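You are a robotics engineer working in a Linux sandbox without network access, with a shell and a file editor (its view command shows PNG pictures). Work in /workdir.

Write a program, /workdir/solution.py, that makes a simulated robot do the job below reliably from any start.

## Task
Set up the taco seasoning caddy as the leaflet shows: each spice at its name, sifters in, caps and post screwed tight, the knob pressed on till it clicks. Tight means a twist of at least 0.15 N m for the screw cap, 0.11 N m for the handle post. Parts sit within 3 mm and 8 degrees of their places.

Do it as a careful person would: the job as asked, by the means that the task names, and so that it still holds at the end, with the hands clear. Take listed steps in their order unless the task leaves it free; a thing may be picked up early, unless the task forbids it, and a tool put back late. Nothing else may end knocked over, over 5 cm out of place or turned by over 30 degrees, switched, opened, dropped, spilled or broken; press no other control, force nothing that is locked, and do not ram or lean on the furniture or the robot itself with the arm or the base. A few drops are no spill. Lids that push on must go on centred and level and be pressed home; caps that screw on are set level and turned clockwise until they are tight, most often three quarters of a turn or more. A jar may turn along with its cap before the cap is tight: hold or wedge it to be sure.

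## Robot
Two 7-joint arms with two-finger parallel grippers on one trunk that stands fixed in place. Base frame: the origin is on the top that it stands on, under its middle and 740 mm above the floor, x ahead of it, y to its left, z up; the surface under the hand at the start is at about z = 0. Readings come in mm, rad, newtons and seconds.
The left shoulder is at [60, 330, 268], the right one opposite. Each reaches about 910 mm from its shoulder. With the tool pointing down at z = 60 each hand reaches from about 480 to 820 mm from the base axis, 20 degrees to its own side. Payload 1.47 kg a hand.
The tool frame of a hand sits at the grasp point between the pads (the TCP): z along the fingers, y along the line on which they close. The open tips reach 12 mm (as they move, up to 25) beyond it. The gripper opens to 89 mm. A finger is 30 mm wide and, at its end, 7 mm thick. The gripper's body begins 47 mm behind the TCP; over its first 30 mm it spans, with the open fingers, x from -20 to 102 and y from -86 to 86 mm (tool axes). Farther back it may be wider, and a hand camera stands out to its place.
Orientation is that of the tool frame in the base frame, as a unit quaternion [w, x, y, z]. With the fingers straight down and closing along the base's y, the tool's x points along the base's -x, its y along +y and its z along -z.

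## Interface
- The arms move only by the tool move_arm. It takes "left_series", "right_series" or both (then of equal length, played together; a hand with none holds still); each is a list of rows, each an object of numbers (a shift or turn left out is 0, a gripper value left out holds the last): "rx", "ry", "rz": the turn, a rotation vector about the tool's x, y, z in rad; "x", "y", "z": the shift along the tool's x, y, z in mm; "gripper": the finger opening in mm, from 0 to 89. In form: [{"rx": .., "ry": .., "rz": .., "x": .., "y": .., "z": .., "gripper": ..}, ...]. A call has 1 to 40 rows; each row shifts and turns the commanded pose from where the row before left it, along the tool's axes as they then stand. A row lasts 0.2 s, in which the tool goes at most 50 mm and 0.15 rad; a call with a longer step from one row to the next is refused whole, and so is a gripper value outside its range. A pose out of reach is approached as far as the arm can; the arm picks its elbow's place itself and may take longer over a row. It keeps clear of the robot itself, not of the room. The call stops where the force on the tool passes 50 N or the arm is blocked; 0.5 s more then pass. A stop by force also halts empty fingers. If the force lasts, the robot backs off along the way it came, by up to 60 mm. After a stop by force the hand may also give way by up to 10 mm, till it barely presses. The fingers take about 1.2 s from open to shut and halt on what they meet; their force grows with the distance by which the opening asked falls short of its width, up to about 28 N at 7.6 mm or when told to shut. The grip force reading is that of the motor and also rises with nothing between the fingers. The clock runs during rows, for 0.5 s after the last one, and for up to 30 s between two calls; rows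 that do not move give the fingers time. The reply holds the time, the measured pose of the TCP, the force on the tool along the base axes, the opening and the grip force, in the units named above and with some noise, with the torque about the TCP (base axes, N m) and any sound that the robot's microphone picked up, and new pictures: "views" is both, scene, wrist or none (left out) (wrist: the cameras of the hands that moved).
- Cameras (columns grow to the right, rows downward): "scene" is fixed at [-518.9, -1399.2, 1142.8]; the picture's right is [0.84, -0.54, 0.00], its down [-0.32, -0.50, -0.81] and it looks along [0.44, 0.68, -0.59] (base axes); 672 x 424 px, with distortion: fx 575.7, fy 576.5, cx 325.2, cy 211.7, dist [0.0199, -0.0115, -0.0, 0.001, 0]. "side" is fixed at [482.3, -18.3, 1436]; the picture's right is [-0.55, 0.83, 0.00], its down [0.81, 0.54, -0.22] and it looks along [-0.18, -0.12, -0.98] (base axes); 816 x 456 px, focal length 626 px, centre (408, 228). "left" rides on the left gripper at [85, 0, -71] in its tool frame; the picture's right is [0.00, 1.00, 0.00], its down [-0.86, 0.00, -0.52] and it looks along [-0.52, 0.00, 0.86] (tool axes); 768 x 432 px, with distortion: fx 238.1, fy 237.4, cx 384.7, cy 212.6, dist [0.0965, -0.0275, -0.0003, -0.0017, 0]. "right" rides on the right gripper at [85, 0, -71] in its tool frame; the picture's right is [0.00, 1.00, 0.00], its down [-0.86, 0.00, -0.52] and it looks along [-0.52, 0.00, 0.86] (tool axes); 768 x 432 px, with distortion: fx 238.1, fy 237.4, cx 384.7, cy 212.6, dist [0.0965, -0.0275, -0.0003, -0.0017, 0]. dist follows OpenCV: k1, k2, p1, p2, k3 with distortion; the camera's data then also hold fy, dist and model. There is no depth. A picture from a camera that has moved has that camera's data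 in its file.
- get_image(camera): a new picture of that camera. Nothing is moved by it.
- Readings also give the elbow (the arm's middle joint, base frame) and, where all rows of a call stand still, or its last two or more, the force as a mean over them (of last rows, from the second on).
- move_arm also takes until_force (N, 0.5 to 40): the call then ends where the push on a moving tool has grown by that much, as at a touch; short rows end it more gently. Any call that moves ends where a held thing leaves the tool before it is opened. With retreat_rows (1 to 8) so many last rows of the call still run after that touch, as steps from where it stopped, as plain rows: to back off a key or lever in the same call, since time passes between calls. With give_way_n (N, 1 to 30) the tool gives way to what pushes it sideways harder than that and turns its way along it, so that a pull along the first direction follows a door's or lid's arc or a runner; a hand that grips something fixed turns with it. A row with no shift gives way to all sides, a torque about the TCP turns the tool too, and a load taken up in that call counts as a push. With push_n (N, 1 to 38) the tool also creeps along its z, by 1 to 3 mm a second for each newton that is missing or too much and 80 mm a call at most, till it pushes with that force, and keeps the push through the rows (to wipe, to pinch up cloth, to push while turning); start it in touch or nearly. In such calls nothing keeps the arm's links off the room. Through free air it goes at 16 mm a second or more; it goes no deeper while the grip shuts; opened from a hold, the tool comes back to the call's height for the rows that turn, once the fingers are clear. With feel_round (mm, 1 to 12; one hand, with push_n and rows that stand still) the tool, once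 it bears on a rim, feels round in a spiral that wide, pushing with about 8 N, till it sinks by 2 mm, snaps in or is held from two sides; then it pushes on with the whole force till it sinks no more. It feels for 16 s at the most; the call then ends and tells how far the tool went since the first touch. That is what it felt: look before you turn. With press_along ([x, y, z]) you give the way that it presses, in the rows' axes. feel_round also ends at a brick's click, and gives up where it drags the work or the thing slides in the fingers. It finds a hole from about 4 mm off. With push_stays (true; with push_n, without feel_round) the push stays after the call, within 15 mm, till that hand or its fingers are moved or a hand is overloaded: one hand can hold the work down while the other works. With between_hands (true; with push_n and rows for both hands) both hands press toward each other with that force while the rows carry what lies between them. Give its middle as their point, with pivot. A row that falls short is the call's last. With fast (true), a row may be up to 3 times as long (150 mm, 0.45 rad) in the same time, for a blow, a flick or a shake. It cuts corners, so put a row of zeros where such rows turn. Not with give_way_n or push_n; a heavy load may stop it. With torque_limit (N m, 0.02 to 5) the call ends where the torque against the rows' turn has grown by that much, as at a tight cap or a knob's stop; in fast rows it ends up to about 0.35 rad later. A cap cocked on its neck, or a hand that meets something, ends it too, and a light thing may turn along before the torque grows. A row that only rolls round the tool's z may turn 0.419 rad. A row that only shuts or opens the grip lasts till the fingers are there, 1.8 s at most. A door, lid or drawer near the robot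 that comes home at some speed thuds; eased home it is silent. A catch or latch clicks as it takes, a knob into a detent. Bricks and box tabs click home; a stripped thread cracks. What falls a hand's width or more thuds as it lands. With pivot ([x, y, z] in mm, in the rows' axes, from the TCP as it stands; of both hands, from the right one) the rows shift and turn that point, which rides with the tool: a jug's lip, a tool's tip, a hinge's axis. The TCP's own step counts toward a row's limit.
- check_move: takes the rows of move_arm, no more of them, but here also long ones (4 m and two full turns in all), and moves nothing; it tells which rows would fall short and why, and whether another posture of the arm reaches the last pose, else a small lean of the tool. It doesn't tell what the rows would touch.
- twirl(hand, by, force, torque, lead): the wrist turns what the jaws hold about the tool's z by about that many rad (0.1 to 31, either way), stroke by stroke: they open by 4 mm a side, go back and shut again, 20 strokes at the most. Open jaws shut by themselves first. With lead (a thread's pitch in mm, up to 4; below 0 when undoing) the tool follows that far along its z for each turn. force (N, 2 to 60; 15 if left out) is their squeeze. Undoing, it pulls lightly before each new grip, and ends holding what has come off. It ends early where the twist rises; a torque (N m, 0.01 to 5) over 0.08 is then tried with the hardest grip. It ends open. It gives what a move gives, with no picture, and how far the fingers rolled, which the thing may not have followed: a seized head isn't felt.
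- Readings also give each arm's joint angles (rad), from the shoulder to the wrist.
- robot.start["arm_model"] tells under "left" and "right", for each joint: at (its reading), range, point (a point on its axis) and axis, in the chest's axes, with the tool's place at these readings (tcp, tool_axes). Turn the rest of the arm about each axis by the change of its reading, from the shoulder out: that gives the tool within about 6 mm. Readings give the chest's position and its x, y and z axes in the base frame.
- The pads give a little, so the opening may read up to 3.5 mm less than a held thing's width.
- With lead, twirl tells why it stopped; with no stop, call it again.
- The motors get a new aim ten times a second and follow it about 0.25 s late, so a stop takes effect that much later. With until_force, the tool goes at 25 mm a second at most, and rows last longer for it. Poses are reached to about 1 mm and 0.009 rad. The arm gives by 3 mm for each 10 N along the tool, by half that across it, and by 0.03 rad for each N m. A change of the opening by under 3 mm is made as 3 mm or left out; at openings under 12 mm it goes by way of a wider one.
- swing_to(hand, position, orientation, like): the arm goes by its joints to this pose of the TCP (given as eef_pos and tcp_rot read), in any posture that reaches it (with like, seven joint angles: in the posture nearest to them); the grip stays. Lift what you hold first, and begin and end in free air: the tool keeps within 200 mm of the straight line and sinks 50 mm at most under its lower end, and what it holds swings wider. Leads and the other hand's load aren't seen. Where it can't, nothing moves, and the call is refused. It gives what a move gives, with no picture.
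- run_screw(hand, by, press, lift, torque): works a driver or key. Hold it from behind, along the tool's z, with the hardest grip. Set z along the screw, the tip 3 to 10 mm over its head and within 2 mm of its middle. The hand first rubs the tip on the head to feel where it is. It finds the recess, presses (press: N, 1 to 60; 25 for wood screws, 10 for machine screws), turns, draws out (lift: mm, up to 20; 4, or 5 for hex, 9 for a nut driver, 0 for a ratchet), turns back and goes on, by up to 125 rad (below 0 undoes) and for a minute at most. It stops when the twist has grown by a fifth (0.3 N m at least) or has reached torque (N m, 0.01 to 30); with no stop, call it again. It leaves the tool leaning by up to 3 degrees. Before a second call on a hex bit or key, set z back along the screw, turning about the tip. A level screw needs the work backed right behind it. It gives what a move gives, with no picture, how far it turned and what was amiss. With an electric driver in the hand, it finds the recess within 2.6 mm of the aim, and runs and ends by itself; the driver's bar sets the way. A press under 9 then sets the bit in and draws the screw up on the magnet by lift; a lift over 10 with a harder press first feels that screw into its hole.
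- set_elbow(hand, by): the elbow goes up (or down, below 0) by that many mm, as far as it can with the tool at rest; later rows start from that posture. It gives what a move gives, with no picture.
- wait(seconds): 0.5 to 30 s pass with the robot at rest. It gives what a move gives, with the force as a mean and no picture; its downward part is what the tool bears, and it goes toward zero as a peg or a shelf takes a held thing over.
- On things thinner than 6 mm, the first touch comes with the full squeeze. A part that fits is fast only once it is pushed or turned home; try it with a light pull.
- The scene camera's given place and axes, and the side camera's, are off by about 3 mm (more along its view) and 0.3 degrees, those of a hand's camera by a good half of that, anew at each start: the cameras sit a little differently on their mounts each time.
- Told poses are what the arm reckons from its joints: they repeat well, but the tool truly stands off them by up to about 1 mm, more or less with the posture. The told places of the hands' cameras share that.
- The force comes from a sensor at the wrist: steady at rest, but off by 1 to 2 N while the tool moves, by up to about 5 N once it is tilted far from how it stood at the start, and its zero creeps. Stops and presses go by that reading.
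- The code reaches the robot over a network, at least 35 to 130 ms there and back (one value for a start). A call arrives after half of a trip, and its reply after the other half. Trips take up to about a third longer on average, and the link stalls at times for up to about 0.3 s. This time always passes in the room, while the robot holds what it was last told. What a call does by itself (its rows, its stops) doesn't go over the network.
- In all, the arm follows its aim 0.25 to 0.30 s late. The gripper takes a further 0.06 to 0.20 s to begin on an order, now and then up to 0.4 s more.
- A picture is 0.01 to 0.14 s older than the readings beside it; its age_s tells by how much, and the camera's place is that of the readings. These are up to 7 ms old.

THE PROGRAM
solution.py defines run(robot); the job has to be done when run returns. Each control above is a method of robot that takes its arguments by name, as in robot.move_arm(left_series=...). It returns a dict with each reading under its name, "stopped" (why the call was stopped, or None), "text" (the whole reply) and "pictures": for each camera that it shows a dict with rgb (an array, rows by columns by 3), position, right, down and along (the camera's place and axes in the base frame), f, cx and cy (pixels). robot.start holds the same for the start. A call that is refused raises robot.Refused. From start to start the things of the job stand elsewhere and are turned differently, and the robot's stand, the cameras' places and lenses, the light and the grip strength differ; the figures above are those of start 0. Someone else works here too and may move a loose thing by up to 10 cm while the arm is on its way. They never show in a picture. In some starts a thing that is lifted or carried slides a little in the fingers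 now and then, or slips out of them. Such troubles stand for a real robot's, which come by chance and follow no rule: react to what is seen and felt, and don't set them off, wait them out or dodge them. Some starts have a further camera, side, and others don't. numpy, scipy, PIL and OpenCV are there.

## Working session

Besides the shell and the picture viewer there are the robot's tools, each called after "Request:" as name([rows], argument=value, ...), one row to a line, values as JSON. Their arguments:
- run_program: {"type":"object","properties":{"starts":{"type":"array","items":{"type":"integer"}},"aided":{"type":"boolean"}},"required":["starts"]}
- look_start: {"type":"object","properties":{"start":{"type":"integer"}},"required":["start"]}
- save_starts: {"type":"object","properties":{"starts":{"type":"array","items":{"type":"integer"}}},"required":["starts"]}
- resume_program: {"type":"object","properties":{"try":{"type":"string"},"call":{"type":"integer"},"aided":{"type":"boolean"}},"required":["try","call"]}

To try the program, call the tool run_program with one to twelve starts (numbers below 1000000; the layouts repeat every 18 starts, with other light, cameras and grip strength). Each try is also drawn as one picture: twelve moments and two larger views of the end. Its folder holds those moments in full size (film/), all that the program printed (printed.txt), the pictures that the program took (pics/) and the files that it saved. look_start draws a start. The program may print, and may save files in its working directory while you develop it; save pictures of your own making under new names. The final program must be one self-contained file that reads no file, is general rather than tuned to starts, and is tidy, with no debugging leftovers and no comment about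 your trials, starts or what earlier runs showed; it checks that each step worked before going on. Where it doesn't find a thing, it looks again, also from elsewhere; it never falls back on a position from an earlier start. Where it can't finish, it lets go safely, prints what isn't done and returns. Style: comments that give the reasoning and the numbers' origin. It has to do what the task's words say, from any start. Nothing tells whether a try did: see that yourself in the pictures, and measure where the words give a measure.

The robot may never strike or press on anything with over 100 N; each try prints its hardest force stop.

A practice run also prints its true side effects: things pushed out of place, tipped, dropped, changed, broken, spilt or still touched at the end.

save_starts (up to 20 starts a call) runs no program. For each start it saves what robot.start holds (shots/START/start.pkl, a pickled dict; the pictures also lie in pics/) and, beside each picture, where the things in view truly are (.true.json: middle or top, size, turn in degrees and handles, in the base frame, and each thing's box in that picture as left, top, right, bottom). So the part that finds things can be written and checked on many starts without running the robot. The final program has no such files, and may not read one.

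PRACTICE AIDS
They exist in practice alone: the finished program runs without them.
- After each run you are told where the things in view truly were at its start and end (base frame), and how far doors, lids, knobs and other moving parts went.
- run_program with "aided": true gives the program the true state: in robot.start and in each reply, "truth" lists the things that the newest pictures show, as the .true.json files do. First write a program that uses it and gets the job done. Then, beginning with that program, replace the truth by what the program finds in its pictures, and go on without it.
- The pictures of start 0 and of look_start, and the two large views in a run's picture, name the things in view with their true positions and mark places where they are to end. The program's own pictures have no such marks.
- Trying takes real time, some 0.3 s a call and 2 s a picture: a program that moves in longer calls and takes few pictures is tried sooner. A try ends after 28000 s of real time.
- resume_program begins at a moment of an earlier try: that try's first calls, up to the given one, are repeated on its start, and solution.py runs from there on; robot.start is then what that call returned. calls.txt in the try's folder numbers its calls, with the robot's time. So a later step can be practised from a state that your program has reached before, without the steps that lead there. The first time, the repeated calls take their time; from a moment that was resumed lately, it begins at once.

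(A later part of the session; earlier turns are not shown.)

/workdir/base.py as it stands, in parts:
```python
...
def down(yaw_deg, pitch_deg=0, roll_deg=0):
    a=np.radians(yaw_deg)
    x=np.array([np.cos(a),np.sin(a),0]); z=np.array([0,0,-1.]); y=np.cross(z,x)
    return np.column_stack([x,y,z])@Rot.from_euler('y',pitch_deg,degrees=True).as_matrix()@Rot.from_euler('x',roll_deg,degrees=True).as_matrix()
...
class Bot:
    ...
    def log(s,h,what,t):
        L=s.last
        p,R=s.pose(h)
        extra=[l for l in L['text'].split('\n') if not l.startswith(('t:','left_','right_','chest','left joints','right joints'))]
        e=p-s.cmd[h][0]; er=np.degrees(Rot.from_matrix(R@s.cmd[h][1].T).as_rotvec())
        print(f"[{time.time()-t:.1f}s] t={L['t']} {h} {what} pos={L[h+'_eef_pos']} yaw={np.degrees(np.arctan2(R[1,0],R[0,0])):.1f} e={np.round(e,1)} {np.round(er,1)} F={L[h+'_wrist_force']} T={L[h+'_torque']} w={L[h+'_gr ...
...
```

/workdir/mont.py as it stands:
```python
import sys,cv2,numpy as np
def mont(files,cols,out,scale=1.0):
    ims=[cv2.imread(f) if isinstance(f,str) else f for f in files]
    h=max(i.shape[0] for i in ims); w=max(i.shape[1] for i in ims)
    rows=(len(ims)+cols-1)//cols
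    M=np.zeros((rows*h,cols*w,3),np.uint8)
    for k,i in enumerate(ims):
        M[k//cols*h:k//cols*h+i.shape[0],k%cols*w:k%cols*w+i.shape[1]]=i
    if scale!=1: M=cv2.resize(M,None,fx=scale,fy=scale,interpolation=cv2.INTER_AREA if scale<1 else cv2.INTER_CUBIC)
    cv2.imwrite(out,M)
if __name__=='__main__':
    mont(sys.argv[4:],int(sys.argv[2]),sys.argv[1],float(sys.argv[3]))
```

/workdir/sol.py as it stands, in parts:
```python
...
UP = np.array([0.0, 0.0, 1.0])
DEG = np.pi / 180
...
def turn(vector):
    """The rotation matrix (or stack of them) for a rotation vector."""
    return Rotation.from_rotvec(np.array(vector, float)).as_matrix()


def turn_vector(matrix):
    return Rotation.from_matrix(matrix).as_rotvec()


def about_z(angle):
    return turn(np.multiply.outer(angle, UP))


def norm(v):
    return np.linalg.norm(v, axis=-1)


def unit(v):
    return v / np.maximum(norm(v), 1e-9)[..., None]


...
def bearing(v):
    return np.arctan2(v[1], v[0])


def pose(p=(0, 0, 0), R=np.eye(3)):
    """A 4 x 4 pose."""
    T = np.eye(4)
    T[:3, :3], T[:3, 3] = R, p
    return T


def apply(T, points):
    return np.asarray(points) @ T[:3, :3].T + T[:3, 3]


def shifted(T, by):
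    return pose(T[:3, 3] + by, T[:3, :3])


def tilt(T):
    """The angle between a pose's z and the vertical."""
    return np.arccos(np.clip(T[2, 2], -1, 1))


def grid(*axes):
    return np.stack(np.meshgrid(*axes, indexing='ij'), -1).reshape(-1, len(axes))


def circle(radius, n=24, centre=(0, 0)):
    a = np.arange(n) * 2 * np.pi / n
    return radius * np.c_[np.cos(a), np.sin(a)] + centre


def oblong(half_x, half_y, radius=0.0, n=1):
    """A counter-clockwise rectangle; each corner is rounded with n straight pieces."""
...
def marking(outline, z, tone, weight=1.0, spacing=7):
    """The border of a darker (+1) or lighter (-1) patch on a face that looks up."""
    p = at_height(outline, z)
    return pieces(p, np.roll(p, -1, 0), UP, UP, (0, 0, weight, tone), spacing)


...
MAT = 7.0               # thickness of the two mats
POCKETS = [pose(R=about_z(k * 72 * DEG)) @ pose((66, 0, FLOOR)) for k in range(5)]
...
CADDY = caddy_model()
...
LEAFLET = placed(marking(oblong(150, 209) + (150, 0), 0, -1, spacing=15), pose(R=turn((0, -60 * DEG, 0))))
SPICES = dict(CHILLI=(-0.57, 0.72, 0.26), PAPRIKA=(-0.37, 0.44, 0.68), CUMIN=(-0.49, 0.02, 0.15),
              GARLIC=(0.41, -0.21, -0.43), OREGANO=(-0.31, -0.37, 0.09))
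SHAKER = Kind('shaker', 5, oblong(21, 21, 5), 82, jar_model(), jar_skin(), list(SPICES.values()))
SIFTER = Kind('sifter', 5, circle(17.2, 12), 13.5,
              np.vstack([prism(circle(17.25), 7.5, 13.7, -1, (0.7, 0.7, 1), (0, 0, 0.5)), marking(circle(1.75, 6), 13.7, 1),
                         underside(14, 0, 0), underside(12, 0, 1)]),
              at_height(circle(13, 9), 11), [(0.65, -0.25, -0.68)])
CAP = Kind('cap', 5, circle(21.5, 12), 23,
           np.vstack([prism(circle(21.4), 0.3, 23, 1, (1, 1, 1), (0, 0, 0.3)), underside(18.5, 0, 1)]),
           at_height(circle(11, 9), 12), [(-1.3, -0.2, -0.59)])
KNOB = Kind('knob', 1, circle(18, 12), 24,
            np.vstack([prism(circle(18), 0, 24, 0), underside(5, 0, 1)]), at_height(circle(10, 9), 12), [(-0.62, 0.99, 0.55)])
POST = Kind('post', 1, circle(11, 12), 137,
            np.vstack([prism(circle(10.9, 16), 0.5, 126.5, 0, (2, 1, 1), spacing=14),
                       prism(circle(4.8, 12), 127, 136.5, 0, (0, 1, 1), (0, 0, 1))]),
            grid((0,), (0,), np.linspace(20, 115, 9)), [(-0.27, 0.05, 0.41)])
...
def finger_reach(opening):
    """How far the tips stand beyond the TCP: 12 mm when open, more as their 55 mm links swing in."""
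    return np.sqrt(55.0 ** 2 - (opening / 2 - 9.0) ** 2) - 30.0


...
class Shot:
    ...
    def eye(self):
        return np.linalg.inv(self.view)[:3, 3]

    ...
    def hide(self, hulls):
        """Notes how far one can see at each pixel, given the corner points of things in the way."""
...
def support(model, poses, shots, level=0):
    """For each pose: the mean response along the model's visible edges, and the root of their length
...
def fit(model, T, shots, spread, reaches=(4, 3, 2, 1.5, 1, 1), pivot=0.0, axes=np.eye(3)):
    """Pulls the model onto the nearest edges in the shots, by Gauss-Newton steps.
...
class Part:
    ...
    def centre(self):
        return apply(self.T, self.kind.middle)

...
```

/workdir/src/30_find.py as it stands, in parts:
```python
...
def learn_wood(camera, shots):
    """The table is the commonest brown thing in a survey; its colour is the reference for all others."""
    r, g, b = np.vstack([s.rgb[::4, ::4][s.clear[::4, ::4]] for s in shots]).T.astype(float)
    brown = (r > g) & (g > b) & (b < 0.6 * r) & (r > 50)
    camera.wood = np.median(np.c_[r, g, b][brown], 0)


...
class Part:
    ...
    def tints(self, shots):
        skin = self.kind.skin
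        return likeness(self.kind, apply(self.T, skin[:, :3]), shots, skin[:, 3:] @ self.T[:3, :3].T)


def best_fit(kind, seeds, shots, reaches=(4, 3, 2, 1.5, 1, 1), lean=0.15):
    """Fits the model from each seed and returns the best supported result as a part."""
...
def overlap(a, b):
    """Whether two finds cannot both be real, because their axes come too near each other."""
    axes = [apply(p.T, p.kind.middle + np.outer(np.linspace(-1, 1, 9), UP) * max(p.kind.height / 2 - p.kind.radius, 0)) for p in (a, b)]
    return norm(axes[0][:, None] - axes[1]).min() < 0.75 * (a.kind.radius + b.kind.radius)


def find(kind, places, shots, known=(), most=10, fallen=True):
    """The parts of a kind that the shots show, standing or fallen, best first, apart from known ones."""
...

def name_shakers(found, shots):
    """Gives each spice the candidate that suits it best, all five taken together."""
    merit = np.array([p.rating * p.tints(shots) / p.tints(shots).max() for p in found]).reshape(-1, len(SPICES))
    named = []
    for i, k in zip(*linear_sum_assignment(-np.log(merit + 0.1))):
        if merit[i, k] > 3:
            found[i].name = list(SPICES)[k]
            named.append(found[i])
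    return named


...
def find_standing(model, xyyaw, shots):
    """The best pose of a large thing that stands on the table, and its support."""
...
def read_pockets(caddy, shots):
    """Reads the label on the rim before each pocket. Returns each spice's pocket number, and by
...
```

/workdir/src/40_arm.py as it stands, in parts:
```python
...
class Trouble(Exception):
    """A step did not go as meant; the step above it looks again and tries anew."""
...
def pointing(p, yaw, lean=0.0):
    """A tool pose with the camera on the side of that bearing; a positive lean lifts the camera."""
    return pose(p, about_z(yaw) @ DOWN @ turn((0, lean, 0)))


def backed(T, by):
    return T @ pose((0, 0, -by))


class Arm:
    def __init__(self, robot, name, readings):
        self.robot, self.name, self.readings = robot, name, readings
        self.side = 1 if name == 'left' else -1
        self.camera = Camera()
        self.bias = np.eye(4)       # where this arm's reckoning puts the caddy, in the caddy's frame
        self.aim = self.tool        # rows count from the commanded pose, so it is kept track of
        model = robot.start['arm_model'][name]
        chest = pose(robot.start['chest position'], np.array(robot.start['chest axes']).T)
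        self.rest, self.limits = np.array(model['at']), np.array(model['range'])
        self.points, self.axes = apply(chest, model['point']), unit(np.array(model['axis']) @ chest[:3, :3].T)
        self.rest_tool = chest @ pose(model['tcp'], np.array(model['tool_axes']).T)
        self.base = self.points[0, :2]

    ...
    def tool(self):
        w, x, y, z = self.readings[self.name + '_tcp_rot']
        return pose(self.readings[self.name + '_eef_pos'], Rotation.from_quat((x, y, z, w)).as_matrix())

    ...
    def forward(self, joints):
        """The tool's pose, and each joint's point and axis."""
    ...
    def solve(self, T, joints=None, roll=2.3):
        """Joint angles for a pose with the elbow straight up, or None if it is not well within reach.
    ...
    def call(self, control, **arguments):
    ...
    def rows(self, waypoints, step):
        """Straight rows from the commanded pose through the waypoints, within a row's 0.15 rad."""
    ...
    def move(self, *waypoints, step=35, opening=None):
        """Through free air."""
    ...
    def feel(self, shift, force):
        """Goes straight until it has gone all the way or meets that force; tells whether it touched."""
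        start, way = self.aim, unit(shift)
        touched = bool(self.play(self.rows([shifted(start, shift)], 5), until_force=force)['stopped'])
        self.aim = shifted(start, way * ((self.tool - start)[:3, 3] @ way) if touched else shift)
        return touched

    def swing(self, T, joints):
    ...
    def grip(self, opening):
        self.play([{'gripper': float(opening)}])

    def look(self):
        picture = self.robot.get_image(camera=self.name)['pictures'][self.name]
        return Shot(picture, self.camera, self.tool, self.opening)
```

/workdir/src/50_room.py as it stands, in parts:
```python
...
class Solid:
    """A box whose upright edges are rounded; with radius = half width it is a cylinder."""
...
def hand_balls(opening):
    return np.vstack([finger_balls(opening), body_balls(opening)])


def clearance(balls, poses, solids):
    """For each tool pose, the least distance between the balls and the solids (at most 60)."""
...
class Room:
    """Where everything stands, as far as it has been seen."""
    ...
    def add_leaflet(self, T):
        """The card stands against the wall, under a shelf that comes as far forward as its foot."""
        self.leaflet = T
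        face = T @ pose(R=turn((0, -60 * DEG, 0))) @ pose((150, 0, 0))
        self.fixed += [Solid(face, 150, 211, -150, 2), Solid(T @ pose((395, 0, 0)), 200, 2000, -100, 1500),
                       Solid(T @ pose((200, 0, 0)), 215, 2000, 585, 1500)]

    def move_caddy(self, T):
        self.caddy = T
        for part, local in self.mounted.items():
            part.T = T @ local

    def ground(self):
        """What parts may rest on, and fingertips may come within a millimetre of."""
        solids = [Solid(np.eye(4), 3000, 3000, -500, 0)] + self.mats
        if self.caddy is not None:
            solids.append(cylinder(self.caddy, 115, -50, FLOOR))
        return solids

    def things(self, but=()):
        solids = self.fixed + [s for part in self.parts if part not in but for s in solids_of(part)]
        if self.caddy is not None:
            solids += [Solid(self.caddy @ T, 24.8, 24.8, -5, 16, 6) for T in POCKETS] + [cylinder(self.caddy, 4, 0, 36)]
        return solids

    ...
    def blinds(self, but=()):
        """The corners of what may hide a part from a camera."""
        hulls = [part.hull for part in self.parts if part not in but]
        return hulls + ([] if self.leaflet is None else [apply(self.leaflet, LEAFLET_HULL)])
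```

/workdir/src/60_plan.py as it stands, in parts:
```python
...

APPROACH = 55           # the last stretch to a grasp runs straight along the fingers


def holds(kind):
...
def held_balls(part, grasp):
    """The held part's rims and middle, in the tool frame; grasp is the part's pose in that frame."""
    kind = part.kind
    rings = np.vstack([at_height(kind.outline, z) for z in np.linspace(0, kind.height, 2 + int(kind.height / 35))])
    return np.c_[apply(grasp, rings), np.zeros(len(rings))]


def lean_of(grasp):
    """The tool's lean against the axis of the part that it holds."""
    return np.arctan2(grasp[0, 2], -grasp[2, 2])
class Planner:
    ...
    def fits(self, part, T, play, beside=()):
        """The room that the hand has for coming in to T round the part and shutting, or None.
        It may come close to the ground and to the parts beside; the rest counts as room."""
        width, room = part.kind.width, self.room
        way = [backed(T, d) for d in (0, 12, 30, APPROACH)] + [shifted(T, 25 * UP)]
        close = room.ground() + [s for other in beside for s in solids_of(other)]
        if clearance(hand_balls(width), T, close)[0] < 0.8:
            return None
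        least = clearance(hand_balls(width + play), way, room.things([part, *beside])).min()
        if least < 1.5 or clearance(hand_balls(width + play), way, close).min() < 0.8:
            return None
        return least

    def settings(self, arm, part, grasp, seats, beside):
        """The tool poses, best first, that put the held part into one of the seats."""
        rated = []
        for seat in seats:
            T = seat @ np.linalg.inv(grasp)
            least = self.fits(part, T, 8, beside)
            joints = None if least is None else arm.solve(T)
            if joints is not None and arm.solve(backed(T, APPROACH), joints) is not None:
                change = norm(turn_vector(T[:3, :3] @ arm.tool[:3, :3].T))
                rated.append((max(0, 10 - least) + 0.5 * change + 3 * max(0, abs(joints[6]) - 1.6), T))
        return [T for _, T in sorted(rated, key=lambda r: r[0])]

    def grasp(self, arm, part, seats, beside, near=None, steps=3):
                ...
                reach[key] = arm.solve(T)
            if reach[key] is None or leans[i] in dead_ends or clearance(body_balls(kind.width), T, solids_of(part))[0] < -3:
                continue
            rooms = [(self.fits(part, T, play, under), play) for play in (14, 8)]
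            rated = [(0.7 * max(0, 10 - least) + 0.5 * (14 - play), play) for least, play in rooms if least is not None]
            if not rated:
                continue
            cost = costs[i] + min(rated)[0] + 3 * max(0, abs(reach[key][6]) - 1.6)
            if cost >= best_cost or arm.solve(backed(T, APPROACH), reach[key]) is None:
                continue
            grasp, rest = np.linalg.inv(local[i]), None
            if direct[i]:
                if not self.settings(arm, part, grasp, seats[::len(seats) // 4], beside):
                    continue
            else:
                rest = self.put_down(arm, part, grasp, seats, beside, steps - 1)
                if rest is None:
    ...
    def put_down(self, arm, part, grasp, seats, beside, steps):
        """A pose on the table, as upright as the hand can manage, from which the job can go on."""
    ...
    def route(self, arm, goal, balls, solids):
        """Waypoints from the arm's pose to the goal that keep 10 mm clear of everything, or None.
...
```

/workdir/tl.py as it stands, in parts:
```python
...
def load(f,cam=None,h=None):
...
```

```bash
cd /workdir
python3 - <<'EOF'
import re
s=open('src/40_arm.py').read()
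s=s.replace("""        self.bias = np.eye(4)       # where this arm's reckoning puts the caddy, in the caddy's frame\n""","")
open('src/40_arm.py','w').write(s)
EOF
cat > src/70_look.py <<'EOF'

# ---------------------------------------------------------------- getting about and looking

SAFE = 195              # with the TCP this high, the empty hand passes over the post on its peg
CAMERA = (85, 0, -71)   # in the tool frame; it looks 31 degrees off the fingers


class Scout:
    """Moves the empty hands about, and keeps the room up to date from what they see."""

    def __init__(self, arms, room):
        self.arms, self.room = arms, room
        self.doubts = []        # finds that a close look did not bear out

    def lifted(self, arm, T, height):
        """T raised to that height, and drawn towards the middle of the arm's reach if it has to be."""
        middle = arm.base + 380 * unit(T[:2, 3] - arm.base)
        for share in np.linspace(0, 1, 9):
            high = shifted(T, np.r_[share * (middle - T[:2, 3]), max(0, height - T[2, 3])])
            if arm.solve(high, roll=np.pi) is not None and self.is_free([high], 5):
                return high
        raise Trouble(f'the {arm.name} hand cannot get above {T[:2, 3].round()}')

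    def is_free(self, poses, margin):
        return clearance(hand_balls(70), poses, self.room.things()).min() > margin

    def legs(self, arm, start, end, splits=2):
        """Joint angles to swing through. A swing that would bulge into something is cut in two."""
        path = np.array([arm.forward(joints)[0] for joints in np.linspace(start, end, 25)])
        if self.is_free(path[2:-2], 12):
            return [end]
        middle = pose((path[0, :3, 3] + path[-1, :3, 3]) / 2 + 20 * UP, path[12, :3, :3])
        joints = arm.solve(middle, (start + end) / 2 * (1, 1, 0, 1, 1, 1, 1), np.pi) if splits else None
        if joints is None:
            raise Trouble(f'no free way for the {arm.name} hand')
        return self.legs(arm, start, joints, splits - 1) + self.legs(arm, joints, end, splits - 1)

    def travel(self, arm, goal):
        """Up, across by the joints (which also brings the elbow back to the top), and down."""
        height = SAFE + 30 * any(part.kind is POST for part in self.room.mounted)
        if arm.aim[2, 3] < height - 2:
            arm.move(self.lifted(arm, arm.aim, height))
        over = self.lifted(arm, goal, height)
        end = arm.solve(over, roll=np.pi)
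        for joints in self.legs(arm, arm.joints, end):
            arm.swing(over if joints is end else arm.forward(joints)[0], joints)
        if norm((over - goal)[:3, 3]) > 0.1:
            arm.move(goal)

    def park(self, arm):
        self.travel(arm, pointing((300, arm.side * 560, 280), arm.side * 30 * DEG))

    def visit(self, arm, poses):
        """A picture from each of the poses that is within reach."""
        shots = []
        for T in poses:
            if arm.solve(T, roll=2.7) is not None and self.is_free([T], 12):
                self.travel(arm, T)
                shots.append(arm.look())
        return shots

    def scan(self, arm, x=340):
        """Straight down from 310 mm, where a picture takes in 1000 by 550 mm, along the arm's side."""
        T = pointing((0, 0, 0), -arm.side * 90 * DEG, 31 * DEG)
        return self.visit(arm, [shifted(T, (x, arm.side * y, 310) - apply(T, CAMERA)) for y in (590, 440, 290, 140, -10)])

    def views(self, arm, point, angles=(-55, 55)):
        """Close pictures of a point from several sides; the angles count from the side away from the arm."""
        away = point[:2] - arm.base
        # Near its own foot and at the end of its reach, the hand has to stand off and look across.
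        over = np.r_[arm.base + np.clip(norm(away), 260, 640) * unit(away), max(175, point[2] + 85)]
        return self.visit(arm, [pointing(over + about_z(yaw)[:, 0] * 25, yaw) for yaw in bearing(away) + DEG * np.array(angles)])

    def calibrate(self, arm):
        """Seen from four sides, the caddy must stay in one place: that shows how the camera really sits."""
        shots = self.views(arm, self.room.caddy[:3, 3], (-135, -45, 45, 135))
        T, arm.camera.mount = fit(CADDY, self.room.caddy, shots, (3, 3, 0, 0, 0, 0.03, 1.7, 1.7, 3, 0.004, 0.004, 0.004),
                                  (5, 4, 3, 2, 1.5, 1, 1, 1))
        self.room.move_caddy(T)
        return shots

    def find_furniture(self, shots):
        """The caddy, the leaflet behind it, and a mat on each side."""
        room = self.room
        T, quality = find_standing(CADDY, grid(np.arange(180, 560, 9), np.arange(-400, 400, 9), np.arange(0, 72, 9) * DEG), shots)
        if quality < 0.2:
            raise Trouble('the caddy is not to be seen')
        room.move_caddy(T)
        room.add_leaflet(find_standing(LEAFLET, grid(np.arange(400, 680, 8), np.arange(-400, 400, 8),
                                                     np.arange(-20, 21, 4) * DEG), shots)[0])
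        for side, halves in zip((1, -1), MATS):
            near = grid(np.arange(-64, 65, 8) + T[0, 3], side * np.arange(200, 360, 8) + T[1, 3], np.arange(-20, 21, 4) * DEG)
            mat, quality = find_standing(marking(oblong(*halves, 12, 2), MAT, 0, spacing=15), near, shots)
            room.mats.append(Solid(mat, *halves, -50, MAT, 12))

    def follow_caddy(self, shots, held=()):
        """The caddy stands loose and creeps under the work. Tells whether it is still about there."""
        for shot in shots:
            shot.hide(self.room.blinds() + list(held))
        T = fit(CADDY, self.room.caddy, shots, (2, 2, 0, 0, 0, 0.025))[0]
        seen = support(CADDY, T[None], shots)[0][0] > 0.25
        if seen:
            self.room.move_caddy(T)
        return seen

    def refind_caddy(self, shots):
        """Searches 130 mm and 36 degrees round its last pose; a turn of 72 would confuse the pockets."""
        if not self.follow_caddy(shots):
            T = self.room.caddy
            for shot in shots:
                shot.hide([])
            T, quality = find_standing(CADDY, grid(*[np.arange(-130, 131, 6)] * 2, np.arange(-33, 34, 6) * DEG)
                                       + (*T[:2, 3], bearing(T[:, 0])), shots)
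            if quality > 0.15:
                self.room.move_caddy(T)
                self.follow_caddy(shots)

    def take_stock(self, arm, shots, kinds):
        """Finds the loose parts of these kinds afresh, on the arm's side of the table."""
        room = self.room
        room.parts = [p for p in room.parts if p.kind not in kinds or p in room.mounted]
        for shot in shots:
            shot.hide(room.blinds())
        places = room.places(np.array([380, arm.side * 285]), 300, 435)
        for kind in kinds:
            taken = [p.name for p in room.mounted if p.kind is kind]
            found = find(kind, places, shots, room.mounted) if len(taken) < kind.count else []
            for part in found:
                part.rating /= 1 + sum(overlap(part, doubt) for doubt in self.doubts if doubt.kind is kind)
            found.sort(key=lambda p: -p.rating)
            room.parts += name_shakers(found, shots, taken) if kind is SHAKER else found[:kind.count - len(taken)]

    def refit(self, part, shots):
        """Corrects a part's pose from close pictures; the last of them must still show it there."""
        kind, room = part.kind, self.room
        for shot in shots:
            shot.hide(room.blinds([part]))
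        # Glass shows edges within edges, so a shaker's fit may stick: it is begun from several places.
        offsets = np.vstack([np.zeros(2), circle(3, 6 if kind is SHAKER else 3)])
        found = best_fit(kind, [shifted(part.T, (x, y, 0)) for x, y in offsets], shots, (6, 4, 3, 2, 1.5, 1, 1))
        if min(found.quality, support(kind.model, found.T[None], shots[-1:])[0][0]) < 0.8 * kind.clear:
            self.doubts.append(part)
            raise Trouble(f'the {part.name} is not where it was seen')
        # With one side on a mat a part tilts by 7 degrees or more, so less than 4.5 is an error of the fit.
        if tilt(found.T) < 4.5 * DEG:
            R = about_z(bearing(found.T[:, 0]))
            found.T = pose(found.centre - R @ kind.middle, R)
        part.T, part.quality = found.T, found.quality
EOF
cat > src/80_job.py <<'EOF'

# ---------------------------------------------------------------- the job

class Slot:
    """A place on the caddy that takes one part."""

    def __init__(self, kind, name, place):
        self.kind, self.name, self.place = kind, name, place
        self.part, self.done, self.tries = None, False, 0


def squared(kind, grasp):
    """Shutting the fingers centres a part between the pads and turns it square to them."""
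    axis, across = unit(grasp[:3, 2] * (1, 0, 1)), np.array([0, 1, 0])
    pinch = apply(grasp, kind.pinch * UP) * (1, 0, 1)
    return pose(pinch - kind.pinch * axis, np.c_[np.cross(across, axis), across, axis])


class Job:
    def __init__(self, robot):
        readings = dict(robot.start)
        self.left, self.right = self.arms = [Arm(robot, name, readings) for name in ('left', 'right')]
        self.room = Room(self.arms)
        self.scout, self.planner = Scout(self.arms, self.room), Planner(self.room)
        self.kinds = {self.left: (SHAKER, POST), self.right: (SIFTER, CAP, KNOB)}
        self.slots = []
        self.held = None        # (part, its pose in the tool frame)

    def seats(self, slot, height):
        """The poses of a part in the slot with its foot at that height, for all its spins."""
        T = self.room.caddy @ slot.place
        return [pose((*T[:2, 3], height), T[:3, :3] @ about_z(spin * DEG)) for spin in range(0, 360, 90 if slot.kind.square else 15)]

    def beside(self, slot):
        return [s.part for s in self.slots if s.place is slot.place and s.part and s is not slot]

    def survey(self):
        scout, scans = self.scout, {}
        for arm in sorted(self.arms, key=lambda a: a.side * a.aim[1, 3]):
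            arm.move(pointing((340, arm.side * 450, 280), bearing(arm.aim[:, 0])))
        for arm in self.arms:
            scans[arm] = scout.scan(arm)
            learn_wood(arm.camera, scans[arm])
            scout.park(arm)
        scout.find_furniture(scans[self.left] + scans[self.right])
        close = scout.calibrate(self.right)
        scout.park(self.right)
        close += scout.calibrate(self.left)
        pockets, _ = read_pockets(self.room.caddy, close)
        for kind in (SHAKER, SIFTER, CAP):
            self.slots += [Slot(kind, spice if kind is SHAKER else f'{kind.name} on {spice}', POCKETS[k]) for spice, k in pockets.items()]
        middle = np.eye(4)
        self.slots += [Slot(kind, kind.name, middle) for kind in (POST, KNOB)]
        for arm in self.arms:
            scout.take_stock(arm, scans[arm], self.kinds[arm])

    def pick(self, arm, part, slot, plan):
        """Looks at the part from close by, grasps and lifts it. Returns the planned put-down, if any."""
        kind, scout = part.kind, self.scout
        for _ in range(3):
            T, play, rest = plan
            hover = backed(T, approach(kind))
            high = scout.lifted(arm, hover, SAFE)
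            # The first picture is taken from 80 mm aside: two lines of sight fix the height.
            aside = [shifted(high, about_z(bearing(T[:, 0]))[:, :2] @ (-50, way * 60)) for way in (-1, 1)]
            aside = [A for A in aside if arm.solve(A) is not None and scout.is_free([A], 12)]
            shots = scout.visit(arm, aside[:1] or [high])
            arm.move(high, hover, opening=kind.width + play)
            shots.append(arm.look())
            scout.refit(part, shots)
            plan = self.planner.grasp(arm, part, self.seats(slot, kind.rest), self.beside(slot), near=T)
            if plan is None:
                raise Trouble(f'there is no way to grasp the {part.name}')
            if norm(turn_vector(plan[0][:3, :3] @ T[:3, :3].T)) < 0.4:
                break
        else:
            raise Trouble(f'the pose of the {part.name} is unclear')
        T, play, rest = plan
        arm.move(backed(T, approach(kind) - 10), opening=kind.width + play)
        if arm.feel((T - arm.aim)[:3, 3], 5):
            raise Trouble(f'the fingers met something on their way to the {part.name}')
        scout.refit(part, shots + [arm.look()])
        self.take_hold(arm, part)
        arm.move(shifted(arm.aim, 25 * UP), step=12)
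        return rest

    def take_hold(self, arm, part):
        arm.grip(0)
        if abs(arm.opening - part.kind.width) > 3.5:
            raise Trouble(f'the fingers shut to {arm.opening:.0f} mm, which is not the width of the {part.name}')
        self.held = part, squared(part.kind, np.linalg.inv(arm.tool) @ part.T)

    def carry(self, arm, goals):
        """Takes the held part to the first of these tool poses that can be reached."""
        part, grasp = self.held
        balls = np.vstack([hand_balls(part.kind.width), held_balls(part, grasp)])
        for goal in goals[:6]:
            way = self.planner.route(arm, goal, balls, self.room.things([part]) + self.room.ground())
            if way:
                return arm.move(*way)
        raise Trouble(f'there is no free way for the {part.name}')

    def check_slide(self, arm, shot):
        """A carried part may have slid down between the pads."""
        part, grasp = self.held
        T = arm.tool @ grasp
        shot.hide([])
        fits = np.array([fit(part.kind.model, shifted(T, -d * UP), [shot], (0, 0, 3))[0] for d in (0, 3, 6, 9)])
        mean = support(part.kind.model, np.array([*fits, T]), [shot])[0]
        best = fits[mean[:-1].argmax()]
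        if T[2, 3] - best[2, 3] > 1.5 and mean.max() > 1.15 * mean[-1]:
            T = best
        self.held, part.T = (part, np.linalg.inv(arm.tool) @ T), T

    def let_go(self, arm):
        part, grasp = self.held
        part.T, self.held = arm.tool @ grasp, None
        arm.grip(part.kind.width + 9)
        arm.move(backed(arm.aim, approach(part.kind)), step=15)

    def lay_down(self, arm, rest):
        """Sets the held part on the table."""
        self.carry(arm, [shifted(rest @ np.linalg.inv(self.held[1]), 20 * UP)])
        arm.feel(-28 * UP, 3)
        self.let_go(arm)

    def insert(self, arm, slot):
        """Brings the held part over its slot and feels it in."""
        part, grasp = self.held
        kind = part.kind
        goals = self.planner.settings(arm, part, grasp, self.seats(slot, kind.rest), self.beside(slot))
        self.carry(arm, [shifted(T, (kind.rim + 14 - kind.rest) * UP) for T in goals])
        shot = arm.look()
        self.check_slide(arm, shot)
        if not self.scout.follow_caddy([shot]):
            raise Trouble('the caddy is not where it was')
        grasp = self.held[1]
        seat = max(self.seats(slot, kind.rest), key=lambda T: T[:3, 0] @ part.T[:3, 0])
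        # Where it lands on the rim, it is lifted and tried again, on two rings round the first place.
        offsets = np.vstack([np.zeros(2), circle(kind.capture, 6), circle(1.9 * kind.capture, 10)])
        for k, offset in enumerate(offsets):
            start = kind.rim + (4 if k else 9)
            above = shifted(seat @ np.linalg.inv(grasp), (*offset, start - kind.rest))
            arm.move(*[shifted(arm.aim, 3 * UP)] * (k > 0), above, step=5)
            touched = arm.feel((kind.rest - 4 - start) * UP, 7 if kind is SHAKER else 4)
            if (arm.tool @ grasp)[2, 3] < (kind.rim + kind.rest) / 2:
                return
        raise Trouble(f'the {part.name} does not go in')

    def start_thread(self, arm, torque):
        """Turns the held part clockwise about its own axis as far as the wrist goes, pressing lightly."""
        part, grasp = self.held
        axis = pose((arm.tool @ grasp)[:3, 3])
        sense = np.sign(arm.axes[0, 2])
        angles = np.arange(0.14, 2.6 - sense * arm.joints[6], 0.14)[:39]
        turned = [axis @ pose(R=about_z(-a)) @ np.linalg.inv(axis) @ arm.aim for a in angles]
        arm.play(arm.rows(turned, 30), push_n=6, torque_limit=torque)
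        arm.aim = arm.tool

    def tool_over(self, arm, slot, height, opening, roll=0.0):
        """A pose straight above the slot, with the last joint as near to that angle as the room allows."""
        rated = []
        for seat in self.seats(slot, height):
            T = pointing(seat[:3, 3], bearing(seat[:, 0]))
            joints = arm.solve(T)
            if joints is not None:
                least = clearance(hand_balls(opening), T, self.room.things([slot.part, *self.beside(slot)]))[0]
                rated.append((abs(joints[6] - roll) + max(0, 6 - least), T))
        if not rated:
            raise Trouble(f'the {slot.name} is out of reach')
        return min(rated, key=lambda r: r[0])[1]

    def press(self, arm, slot):
        """Presses a sifter or the knob home with the fingertips, 14 mm apart."""
        kind = slot.kind
        T = self.tool_over(arm, slot, kind.rest + kind.height + finger_reach(14), 14, arm.joints[6])
        self.scout.travel(arm, shifted(T, 45 * UP))
        arm.move(shifted(T, 12 * UP), step=6, opening=14)
        arm.feel(-20 * UP, 4)
        # The arm bends outwards under the load; giving way sideways keeps that from tipping the work.
        arm.play([{}] * 12, push_n=38, give_way_n=2)
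        top = arm.tool[2, 3] - finger_reach(arm.opening)
        arm.play([{'z': -8}] * 8)
        arm.aim = arm.tool
        arm.grip(60)
        if top > kind.home + kind.height + 1.5:
            raise Trouble(f'the {slot.name} stands {top - kind.home - kind.height:.1f} mm proud')

    def screw(self, arm, slot):
        kind, part = slot.kind, slot.part
        # 1.6 times the twist asked for covers the sensor's error, and stays well short of stripping.
        torque, lead = (0.25, 3) if kind is CAP else (0.18, 1.25)
        T = self.tool_over(arm, slot, part.T[2, 3] + kind.pinch + finger_reach(kind.width) - kind.depth, kind.width + 12,
                           -2.2 * np.sign(arm.axes[0, 2]))
        self.scout.travel(arm, backed(T, approach(kind)))
        if arm.feel((T - arm.aim)[:3, 3], 5):
            raise Trouble(f'the fingers met something on their way to the {slot.name}')
        self.take_hold(arm, part)
        if kind is CAP:
            self.start_thread(arm, torque)
        self.held = None
        reply = arm.call('twirl', hand=arm.name, by=25, force=20, torque=torque, lead=lead)
        arm.aim = arm.tool
        arm.move(backed(arm.aim, approach(kind)), step=15)
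        if 'rose to the torque' not in reply['text']:
            raise Trouble(f'the {slot.name} did not come tight')

    def seated(self, arm, slot, part, shots):
        """Looks whether the part sits in the slot, and if so notes it there."""
        kind, room = slot.kind, self.room
        self.scout.follow_caddy(shots)
        for shot in shots:
            shot.hide(room.blinds([part]))
        found = best_fit(kind, [self.seats(slot, z)[0] for z in {kind.rest, kind.home}], shots, lean=0.05)
        off = found.T[:3, 3] - self.seats(slot, kind.rest)[0][:3, 3]
        if found.quality < 0.8 * kind.clear or norm(off[:2]) > 3 or off[2] > 3 or tilt(found.T) > 6 * DEG:
            return False
        slot.part, part.T = part, self.seats(slot, found.T[2, 3])[0]
        room.mounted[part] = np.linalg.inv(room.caddy) @ part.T
        return True

    def choose(self, arm, kind):
        """The next part, its slot and a grasp. Those that gave trouble or lie on their side come last."""
        open_slots = sorted((s for s in self.slots if s.kind is kind and not s.done), key=lambda s: s.tries)
        loose = [p for p in self.room.parts if p.kind is kind and p not in self.room.mounted]
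        if kind is SHAKER:
            pairs = [(s, p) for s in open_slots for p in loose if p.name == s.name]
        else:
            pairs = [(open_slots[0], p) for p in loose]
        for slot, part in sorted(pairs, key=lambda sp: (sp[0].tries, tilt(sp[1].T) > 0.1, tilt(sp[1].T) > 0.8)):
            plan = self.planner.grasp(arm, part, self.seats(slot, kind.rest), self.beside(slot))
            if plan:
                return slot, part, plan
        open_slots[0].tries += 1
        raise Trouble(f'no {kind.name} to be grasped')

    def advance(self, arm, kind):
        """Does the next thing towards having all parts of this kind in place."""
        scout = self.scout
        slot = next((s for s in self.slots if s.kind is kind and s.part and not s.done), None)
        if slot is None:
            slot, part, plan = self.choose(arm, kind)
            slot.tries += 1
            rest = self.pick(arm, part, slot, plan)
            if rest is not None:
                self.lay_down(arm, rest)
                raise Trouble(f'the {part.name} was set down for a better grasp')
            self.insert(arm, slot)
            if kind is POST:
                self.start_thread(arm, 0.18)
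            self.let_go(arm)
            shots = [arm.look()] + scout.views(arm, part.centre, (0,))
            if not self.seated(arm, slot, part, shots):
                raise Trouble(f'the {slot.name} does not sit right')
        else:
            slot.tries += 1
        if kind in (SIFTER, KNOB):
            self.press(arm, slot)
        elif kind in (CAP, POST):
            self.screw(arm, slot)
        slot.done = True

    def free_hand(self, arm):
        """Puts down what the hand holds, and draws it back."""
        if self.held:
            part, grasp = self.held
            arm.move(shifted(arm.aim, 20 * UP), step=10)
            rest = self.planner.put_down(arm, part, grasp, [], (), 1)
            self.lay_down(arm, rest)
        elif arm.aim[2, 3] < SAFE - 2:
            arm.grip(min(89, arm.opening + 8))
            arm.move(backed(arm.aim, 45), step=15)

    def recover(self, arm):
        scout = self.scout
        spot = arm.tool[:3, 3] * (1, 1, 0)
        self.free_hand(arm)
        arm.grip(70)
        shots = scout.views(arm, spot) + scout.scan(arm)
        scout.refind_caddy(shots)
        scout.take_stock(arm, shots, self.kinds[arm])

    def run(self):
        self.survey()
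        for kind in KINDS:
            arm = self.left if kind in self.kinds[self.left] else self.right
            while todo := [s for s in self.slots if s.kind is kind and not s.done]:
                if max(s.tries for s in todo) > 5:
                    raise Trouble('too many tries')
                try:
                    self.advance(arm, kind)
                except Trouble as trouble:
                    print(f'{trouble}; looking again')
                    if isinstance(trouble, Dropped):
                        self.held = None
                    self.recover(arm)
            if kind is not SIFTER:
                self.scout.park(arm)


def run(robot):
    job = Job(robot)
    try:
        job.run()
    except Trouble as trouble:
        print(f'Gave up: {trouble}')
    left = [slot.name for slot in job.slots if not slot.done]
    print('Not done: ' + ', '.join(left) if left or not job.slots else 'The caddy is set up.')
EOF
python3 - <<'EOF'
s=open('/workdir/src/60_plan.py').read()
s=s.replace('''APPROACH = 55           # the last stretch to a grasp runs straight along the fingers

''','''def approach(kind):
    """The last stretch to a grasp runs straight along the fingers, from 25 mm or more clear of the part."""
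    return max(55, kind.height - kind.pinch + kind.depth + 25)

''')
s=s.replace("for d in (0, 12, 30, APPROACH)]","for d in (0, 12, 30, approach(part.kind))]")
s=s.replace("arm.solve(backed(T, APPROACH), joints)","arm.solve(backed(T, approach(part.kind)), joints)")
s=s.replace("arm.solve(backed(T, APPROACH), reach[key])","arm.solve(backed(T, approach(kind)), reach[key])")
s=s.replace('''                rated.append((max(0, 10 - least) + 0.5 * change + 3 * max(0, abs(joints[6]) - 1.6), T))''',
'''                cost = 0.5 * change + 3 * max(0, abs(joints[6]) - 1.6)
                if part.kind is POST:
                    # It must be well into its thread before it is let go: leave the wrist room to turn.
                    cost = 3 * np.sign(arm.axes[0, 2]) * joints[6]
                rated.append((cost + max(0, 10 - least), T))''')
open('/workdir/src/60_plan.py','w').write(s)
s=open('/workdir/src/30_find.py').read()
s=s.replace('''def name_shakers(found, shots):
    """Gives each spice the candidate that suits it best, all five taken together."""
    merit = np.array([p.rating * p.tints(shots) / p.tints(shots).max() for p in found]).reshape(-1, len(SPICES))
''','''def name_shakers(found, shots, taken=()):
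    """Gives each spice that is still wanted the candidate that suits it best, all taken together."""
    merit = np.array([p.rating * p.tints(shots) / p.tints(shots).max() for p in found]).reshape(-1, len(SPICES))
    merit[:, [spice in taken for spice in SPICES]] = 0
''')
open('/workdir/src/30_find.py','w').write(s)
EOF
grep -n APPROACH src/*; cat build.sh
python3 - <<'EOF'
import pickle,numpy as np
s=pickle.load(open('/workdir/shots/0/start.pkl','rb'))
for h in ('left','right'):
    m=s['arm_model'][h]; print(h,{k:(np.round(v,2).tolist()) for k,v in m.items()})
print([k for k in s])
EOF
```

```text
#!/bin/bash
cd /workdir; cat src/[0-9]*.py > sol.pyTraceback (most recent call last):
  File "<stdin>", line 4, in <module>
    return _wrapfunc(a, 'round', decimals=decimals, out=out)
    return _wrapit(obj, method, *args, **kwds)
    result = getattr(arr, method)(*args, **kwds)
numpy._core._exceptions._UFuncOutputCastingError: Cannot cast ufunc 'multiply' output from dtype('float64') to dtype('bool') with casting rule 'same_kind'
```

```bash
cd /workdir; python3 - <<'EOF'
import pickle,numpy as np
s=pickle.load(open('/workdir/shots/0/start.pkl','rb'))
for h in ('left','right'):
    m=s['arm_model'][h]; print(h,m)
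print([k for k in s], s['chest axes'])
EOF
cat kin.py | head -40
```

```text
left {'at': [0.7552, 0.06597, 0.09564, 1.80519, -0.00663, 1.27112, -2.28813], 'range': [[-3.05433, 3.05433], [-2.02458, 2.05949], [-3.05433, 3.05433], [-0.05236, 3.15905], [-3.05433, 3.05433], [-1.65806, 3.10669], [-3.05433, 3.05433]], 'point': [[60.0, 330.0, 0.0], [60.0, 330.0, 0.0], [74.1, 316.7, 292.4], [108.6, 277.4, 288.9], [339.4, 14.1, 261.7], [339.4, 14.1, 261.7], [389.3, -43.1, 164.7]], 'axis': [[0.0, 0.0, -1.0], [0.6854, 0.7281, 0.0], [-0.048, 0.0452, -0.9978], [0.7517, 0.6594, -0.0063], [-0.6286, 0.7194, 0.2956], [0.753, 0.658, 0.0], [0.0003, -0.0003, 1.0]], 'slides': [False, False, False, False, False, False, False], 'tcp': [389.3, -43.1, 14.9], 'tool_axes': [[-1.0, -0.0008, 0.0003], [-0.0008, 1.0, 0.0003], [-0.0003, 0.0003, -1.0]]}
right {'at': [-0.9889, -0.51051, 0.37507, 2.12197, 0.1789, 1.50255, 2.47016], 'range': [[-3.05433, 3.05433], [-2.02458, 2.05949], [-3.05433, 3.05433], [-0.05236, 3.15905], [-3.05433, 3.05433], [-1.65806, 3.10669], [-3.05433, 3.05433]], 'point': [[60.0, -330.0, 0.0], [60.0, -330.0, 0.0], [-18.7, -210.4, 255.7], [20.8, -235.5, 279.6], [301.3, -440.2, 331.8], [301.3, -440.2, 331.8], [360.6, -487.5, 234.7]], 'axis': [[0.0, 0.0, 1.0], [0.8354, 0.5497, 0.0], [-0.2685, 0.4081, 0.8725], [0.6017, 0.7785, -0.1789], [0.7815, -0.62, -0.0696], [0.6214, 0.7835, -0.0014], [-0.002, -0.0002, -1.0]], 'slides': [False, False, False, False, False, False, False], 'tcp': [360.3, -487.5, 84.9], 'tool_axes': [[-1.0, -0.0009, 0.002], [-0.0009, 1.0, -0.0002], [-0.002, -0.0002, -1.0]]}
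['stopped', 'text', 't', 'left_eef_pos', 'left_tcp_rot', 'left_wrist_force', 'left_torque', 'left_gripper_width', 'left_gripper_force', 'left_joint angles', 'left_elbow', 'right_eef_pos', 'right_tcp_rot', 'right_wrist_force', 'right_torque', 'right_gripper_width', 'right_gripper_force', 'right_joint angles', 'right_elbow', 'chest position', 'chest axes', 'pictures', 'arm_model'] [[1.0, 0.0004, 0.0], [-0.0004, 1.0, 0.0], [0.0, 0.0, 1.0]]
import numpy as np
from scipy.spatial.transform import Rotation as Rot
def rotv(v):
    v=np.asarray(v,float); a=np.linalg.norm(v)
    if a<1e-12: return np.eye(3)
    x,y,z=v/a; K=np.array([[0,-z,y],[z,0,-x],[-y,x,0]])
    return np.eye(3)+np.sin(a)*K+(1-np.cos(a))*K@K
class Kin:
    def __init__(s,start,h):
        m=start['arm_model'][h]; c=np.array(start['chest position']); A=np.array(start['chest axes']).T
        s.q0=np.array(m['at']); s.lim=np.array(m['range'])
        s.pt=np.array(m['point'])@A.T+c; s.ax=np.array(m['axis'])@A.T; s.ax/=np.linalg.norm(s.ax,axis=1,keepdims=True)
        s.p0=A@np.array(m['tcp'])+c; s.R0=A@np.array(m['tool_axes']).T
        s.base=s.pt[0,:2]; s.sg=np.sign(s.ax[0,2])
    def fk(s,q):
        R=np.eye(3); t=np.zeros(3); P=[];W=[]
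        for i in range(7):
            P.append(R@s.pt[i]+t); W.append(R@s.ax[i])
            Q=rotv(s.ax[i]*(q[i]-s.q0[i])); t=R@(s.pt[i]-Q@s.pt[i])+t; R=R@Q
        return R@s.p0+t,R@s.R0,np.array(P),np.array(W)
    def ik(s,p,R,q=None,free=(0,1,3,4,5,6)):
        if q is None:
            d=(np.asarray(p)-200*R[:,2])[:2]-s.base; az=np.arctan2(d[1],d[0])
            yaw=np.arctan2(R[1,0]+R[0,1],R[0,0]-R[1,1])
            q=np.array([az*s.sg,-0.1,0,2,0,1.2,s.sg*((az-yaw+np.pi)%(2*np.pi)-np.pi)])
        q=np.array(q,float); free=list(free)
        for it in range(40):
            a,B,P,W=s.fk(q); e=np.r_[(p-a)/300,Rot.from_matrix(R@B.T).as_rotvec()]
            if np.abs(e).max()<3e-4: return q
            J=np.r_[np.cross(W,a-P).T/300,W.T][:,free]
            d=J.T@np.linalg.solve(J@J.T+1e-4*np.eye(6),e); q[free]+=d*min(1,0.5/np.abs(d).max())
        return None
```

```bash
cd /workdir; cat > dev.py <<'EOF'


# ================================================================ DEV ONLY
import sys, time, pickle, traceback, os, functools
_real_run = run
_st = dict(n=0, truth=None, job=None, t=0, pics=0)
np.set_printoptions(suppress=True, linewidth=220, precision=1)
def L(*a): print(f"[{_st['n']} {_st['t']:.0f}s]", *a, flush=True)
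class _Logged:
    def __init__(s, r): s.r = r; s.start = r.start; s.Refused = r.Refused
    def __getattr__(s, name):
        def f(**kw):
            _st['n'] += 1
            try: rep = getattr(s.r, name)(**kw)
            except s.r.Refused as e:
                L('REFUSED', name, e); raise
            if name == 'get_image':
                _st['truth'] = rep.get('truth'); _st['pics'] += 1
                h = kw['camera']; p = dict(rep['pictures'][h]); p['rgb'] = cv2.imencode('.png', p['rgb'], [cv2.IMWRITE_PNG_COMPRESSION, 1])[1]
                job = _st['job']; arm = job.left if h == 'left' else job.right
                p.update(hand=h, tool=arm.tool, opening=arm.opening, truth=rep.get('truth'), mount=arm.camera.mount, wood=arm.camera.wood, caddy=job.room.caddy,
                         held=job.held and (job.held[0].name, job.held[1]), parts=[(q.kind.name, q.name, q.T, q in job.room.mounted) for q in job.room.parts])
                pickle.dump(p, open(f"s{_st['n']:04d}.pkl", 'wb'))
                return rep
            _st['t'] = rep['t']
            h = kw.get('hand') or ('left' if 'left_series' in kw else 'right')
            extra = [l for l in rep['text'].split('\n') if not l.startswith(('t:', 'left_', 'right_', 'chest', 'left joints', 'right joints'))]
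            extra = ' '.join(extra).replace("the force on the tool changed by as much as was asked; the commanded pose now lies on the row's line, as far along as the tool got", 'TOUCH')
            opts = {k: v for k, v in kw.items() if k not in ('left_series', 'right_series', 'hand', 'position', 'orientation', 'like')}
            n = len(kw.get(h + '_series', []))
            L('   .', h[0], name[:5], n or '', opts or '', rep[h + '_eef_pos'], 'F', rep[h + '_wrist_force'], 'w', rep[h + '_gripper_width'], 'j7', rep[h + '_joint angles'][6], extra)
            return rep
        return f
def _near(part):
    key = {'shaker': 'shaker', 'sifter': 'sifter', 'cap': 'cap', 'post': 'post'}.get(part.kind.name)
    c = [t for t in (_st['truth'] or []) if key and key in t['name']]
    if not c: return ''
    t = min(c, key=lambda t: norm(part.centre - t['centre']))
    return f"err {part.centre - t['centre']} {t['name'].split()[0]} tilt {t['tilt']}"
def _hook(cls, name, after):
    old = getattr(cls, name)
    def new(self, *a, **k):
        t0 = time.process_time()
        try: r = old(self, *a, **k)
        except Trouble as e:
            if not getattr(e, 'told', 0): L('TROUBLE in', name, e); e.told = 1
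            raise
        dt = time.process_time() - t0
        msg = after(self, r, *a, **k)
        if msg: L(name, msg, f'({dt:.1f}s)' if dt > 1 else '')
        return r
    setattr(cls, name, new)
def _c(room): return f'{room.caddy[:2, 3].round(2).tolist()} {bearing(room.caddy[:, 0]) / DEG:.2f}'
def _plan(p): return None if p is None else f"at {p[0][:3, 3]} yaw {bearing(p[0][:, 0]) / DEG:.0f} slant {180 - tilt(p[0]) / DEG:.0f} play {p[1]} rest {None if p[2] is None else (p[2][:3, 3], round(tilt(p[2]) / DEG))}"
_hook(Scout, 'refit', lambda s, r, part, shots: f"{part.name} {part.centre} tilt {tilt(part.T) / DEG:.1f} q {part.quality:.2f} last {support(part.kind.model, part.T[None], shots[-1:])[0][0]:.2f} {_near(part)}"
      + (f' tints {(part.tints(shots) * 100).round()}' if part.kind is SHAKER else ''))
_hook(Scout, 'follow_caddy', lambda s, r, shots: f"{r} {_c(s.room)} q {support(CADDY, s.room.caddy[None], shots)[0][0]:.2f}")
_hook(Scout, 'calibrate', lambda s, r, arm: f"{arm.name} {_c(s.room)} q {support(CADDY, s.room.caddy[None], r)[0][0]:.2f} {arm.camera.mount[:3, 3]}")
_hook(Scout, 'take_stock', lambda s, r, arm, shots, kinds: ' '.join(f"{p.name[:4]}{p.centre.round().astype(int).tolist()}/{tilt(p.T) / DEG:.0f}/r{p.rating:.0f}" for p in s.room.parts if p.kind in kinds and p not in s.room.mounted))
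_hook(Job, 'choose', lambda s, r, *a: f"== {r[0].name}: {r[1].name} {r[1].centre} {_plan(r[2])}")
_hook(Job, 'take_hold', lambda s, r, arm, part: f"{part.name} foot {s.held[1][:3, 3]} lean {lean_of(s.held[1]) / DEG:.1f}")
_hook(Job, 'check_slide', lambda s, r, arm, shot: f"foot {s.held[1][:3, 3]} q {support(s.held[0].kind.model, s.held[0].T[None], [shot])[0][0]:.2f} {_near(s.held[0])}")
_hook(Job, 'insert', lambda s, r, arm, slot: f"foot at {(arm.tool @ s.held[1])[:3, 3] - s.seats(slot, 0)[0][:3, 3]}")
_hook(Job, 'seated', lambda s, r, arm, slot, part, shots: f"{r} {_near(part)}")
_old_best = best_fit
def best_fit(kind, seeds, shots, *a, **k):
    p = _old_best(kind, seeds, shots, *a, **k)
    if sys._getframe(1).f_code.co_name == 'seated':
        L('  seat fit', kind.name, apply(np.linalg.inv(_st['job'].room.caddy), p.T[:3, 3]), f'r {norm((p.T - _st["job"].room.caddy)[:2, 3]):.1f} tilt {tilt(p.T) / DEG:.1f} q {p.quality:.2f} rating {p.rating:.1f}', _near(p))
    return p
for _n in ('pick', 'press', 'screw', 'carry', 'recover', 'advance', 'survey'): _hook(Job, _n, lambda *a, **k: None)
_old_init = Job.__init__
def _init(self, robot): _st['job'] = self; _old_init(self, robot)
Job.__init__ = _init
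def run(robot):
    out = sys.stdout; sys.stdout = open('log.txt', 'w'); t0 = time.time()
    try: _real_run(_Logged(robot))
    except BaseException: traceback.print_exc(file=sys.stdout)
    L('END', f'cpu {time.process_time():.0f} real {time.time() - t0:.0f} pics {_st["pics"]}')
    sys.stdout.flush(); sys.stdout = out
    lines = open('log.txt').read().split('\n')
    print(' | '.join(l[:90] for l in lines[-3:]), 'troubles', sum('TROUBLE' in l for l in lines))
EOF
cat > build.sh <<'EOF'
#!/bin/bash
# ./build.sh -> sol.py ; ./build.sh dev -> solution.py with logging ; ./build.sh final -> clean solution.py
cd /workdir; cat src/[0-9]*.py > sol.py
[ "$1" = dev ] && cat sol.py dev.py > solution.py
[ "$1" = final ] && cp sol.py solution.py
python3 -c "import sol" && python3 -m pyflakes sol.py 2>/dev/null; true
EOF
./build.sh dev; python3 -c "import solution"
cat > t8.py <<'EOF'
# offline planner test on the saved layouts (true poses)
from tl import *
import types
def fake(n):
    st=pickle.load(open(f'shots/{n}/start.pkl','rb'))
    return types.SimpleNamespace(start=st,Refused=Exception)
r=fake(0); t=time.time(); job=Job(r); print('init',time.time()-t)
for arm in job.arms:
    print(arm.name,arm.forward(arm.joints)[0][:3,3],arm.tool[:3,3], arm.solve(pointing((300,arm.side*560,280),arm.side*30*DEG)))
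    T=pointing((0,0,0),-arm.side*90*DEG,31*DEG)
    for x in (220,340,460):
        print(x,[None if (j:=arm.solve(shifted(T,(x,arm.side*y,310)-apply(T,CAMERA)),roll=2.7)) is None else round(j[6],1) for y in (590,440,290,140,-10)])
EOF
python3 t8.py
```

```text
init 0.47025132179260254
left [388.99888514 -43.43520826 282.87628167] [389.3 -42.7 282.8] [-0.76352786 -0.4976536   0.          2.35831463 -0.0000221   1.28088926 -0.24026346]
220 [None, np.float64(-2.7), np.float64(-2.3), np.float64(-1.5), np.float64(-1.0)]
340 [np.float64(-2.6), np.float64(-2.5), np.float64(-2.2), np.float64(-1.7), np.float64(-1.4)]
460 [np.float64(-2.5), np.float64(-2.3), np.float64(-2.1), np.float64(-1.8), np.float64(-1.6)]
right [ 360.405409   -487.56384303  352.60766628] [ 360.5 -487.4  352.9] [-0.7644037  -0.4990584   0.          2.35955752 -0.0000935   1.28104541 -0.24031773]
220 [None, np.float64(-2.7), np.float64(-2.3), np.float64(-1.5), np.float64(-1.0)]
340 [np.float64(-2.6), np.float64(-2.5), np.float64(-2.2), np.float64(-1.7), np.float64(-1.4)]
460 [np.float64(-2.5), np.float64(-2.3), np.float64(-2.1), np.float64(-1.8), np.float64(-1.6)]
```

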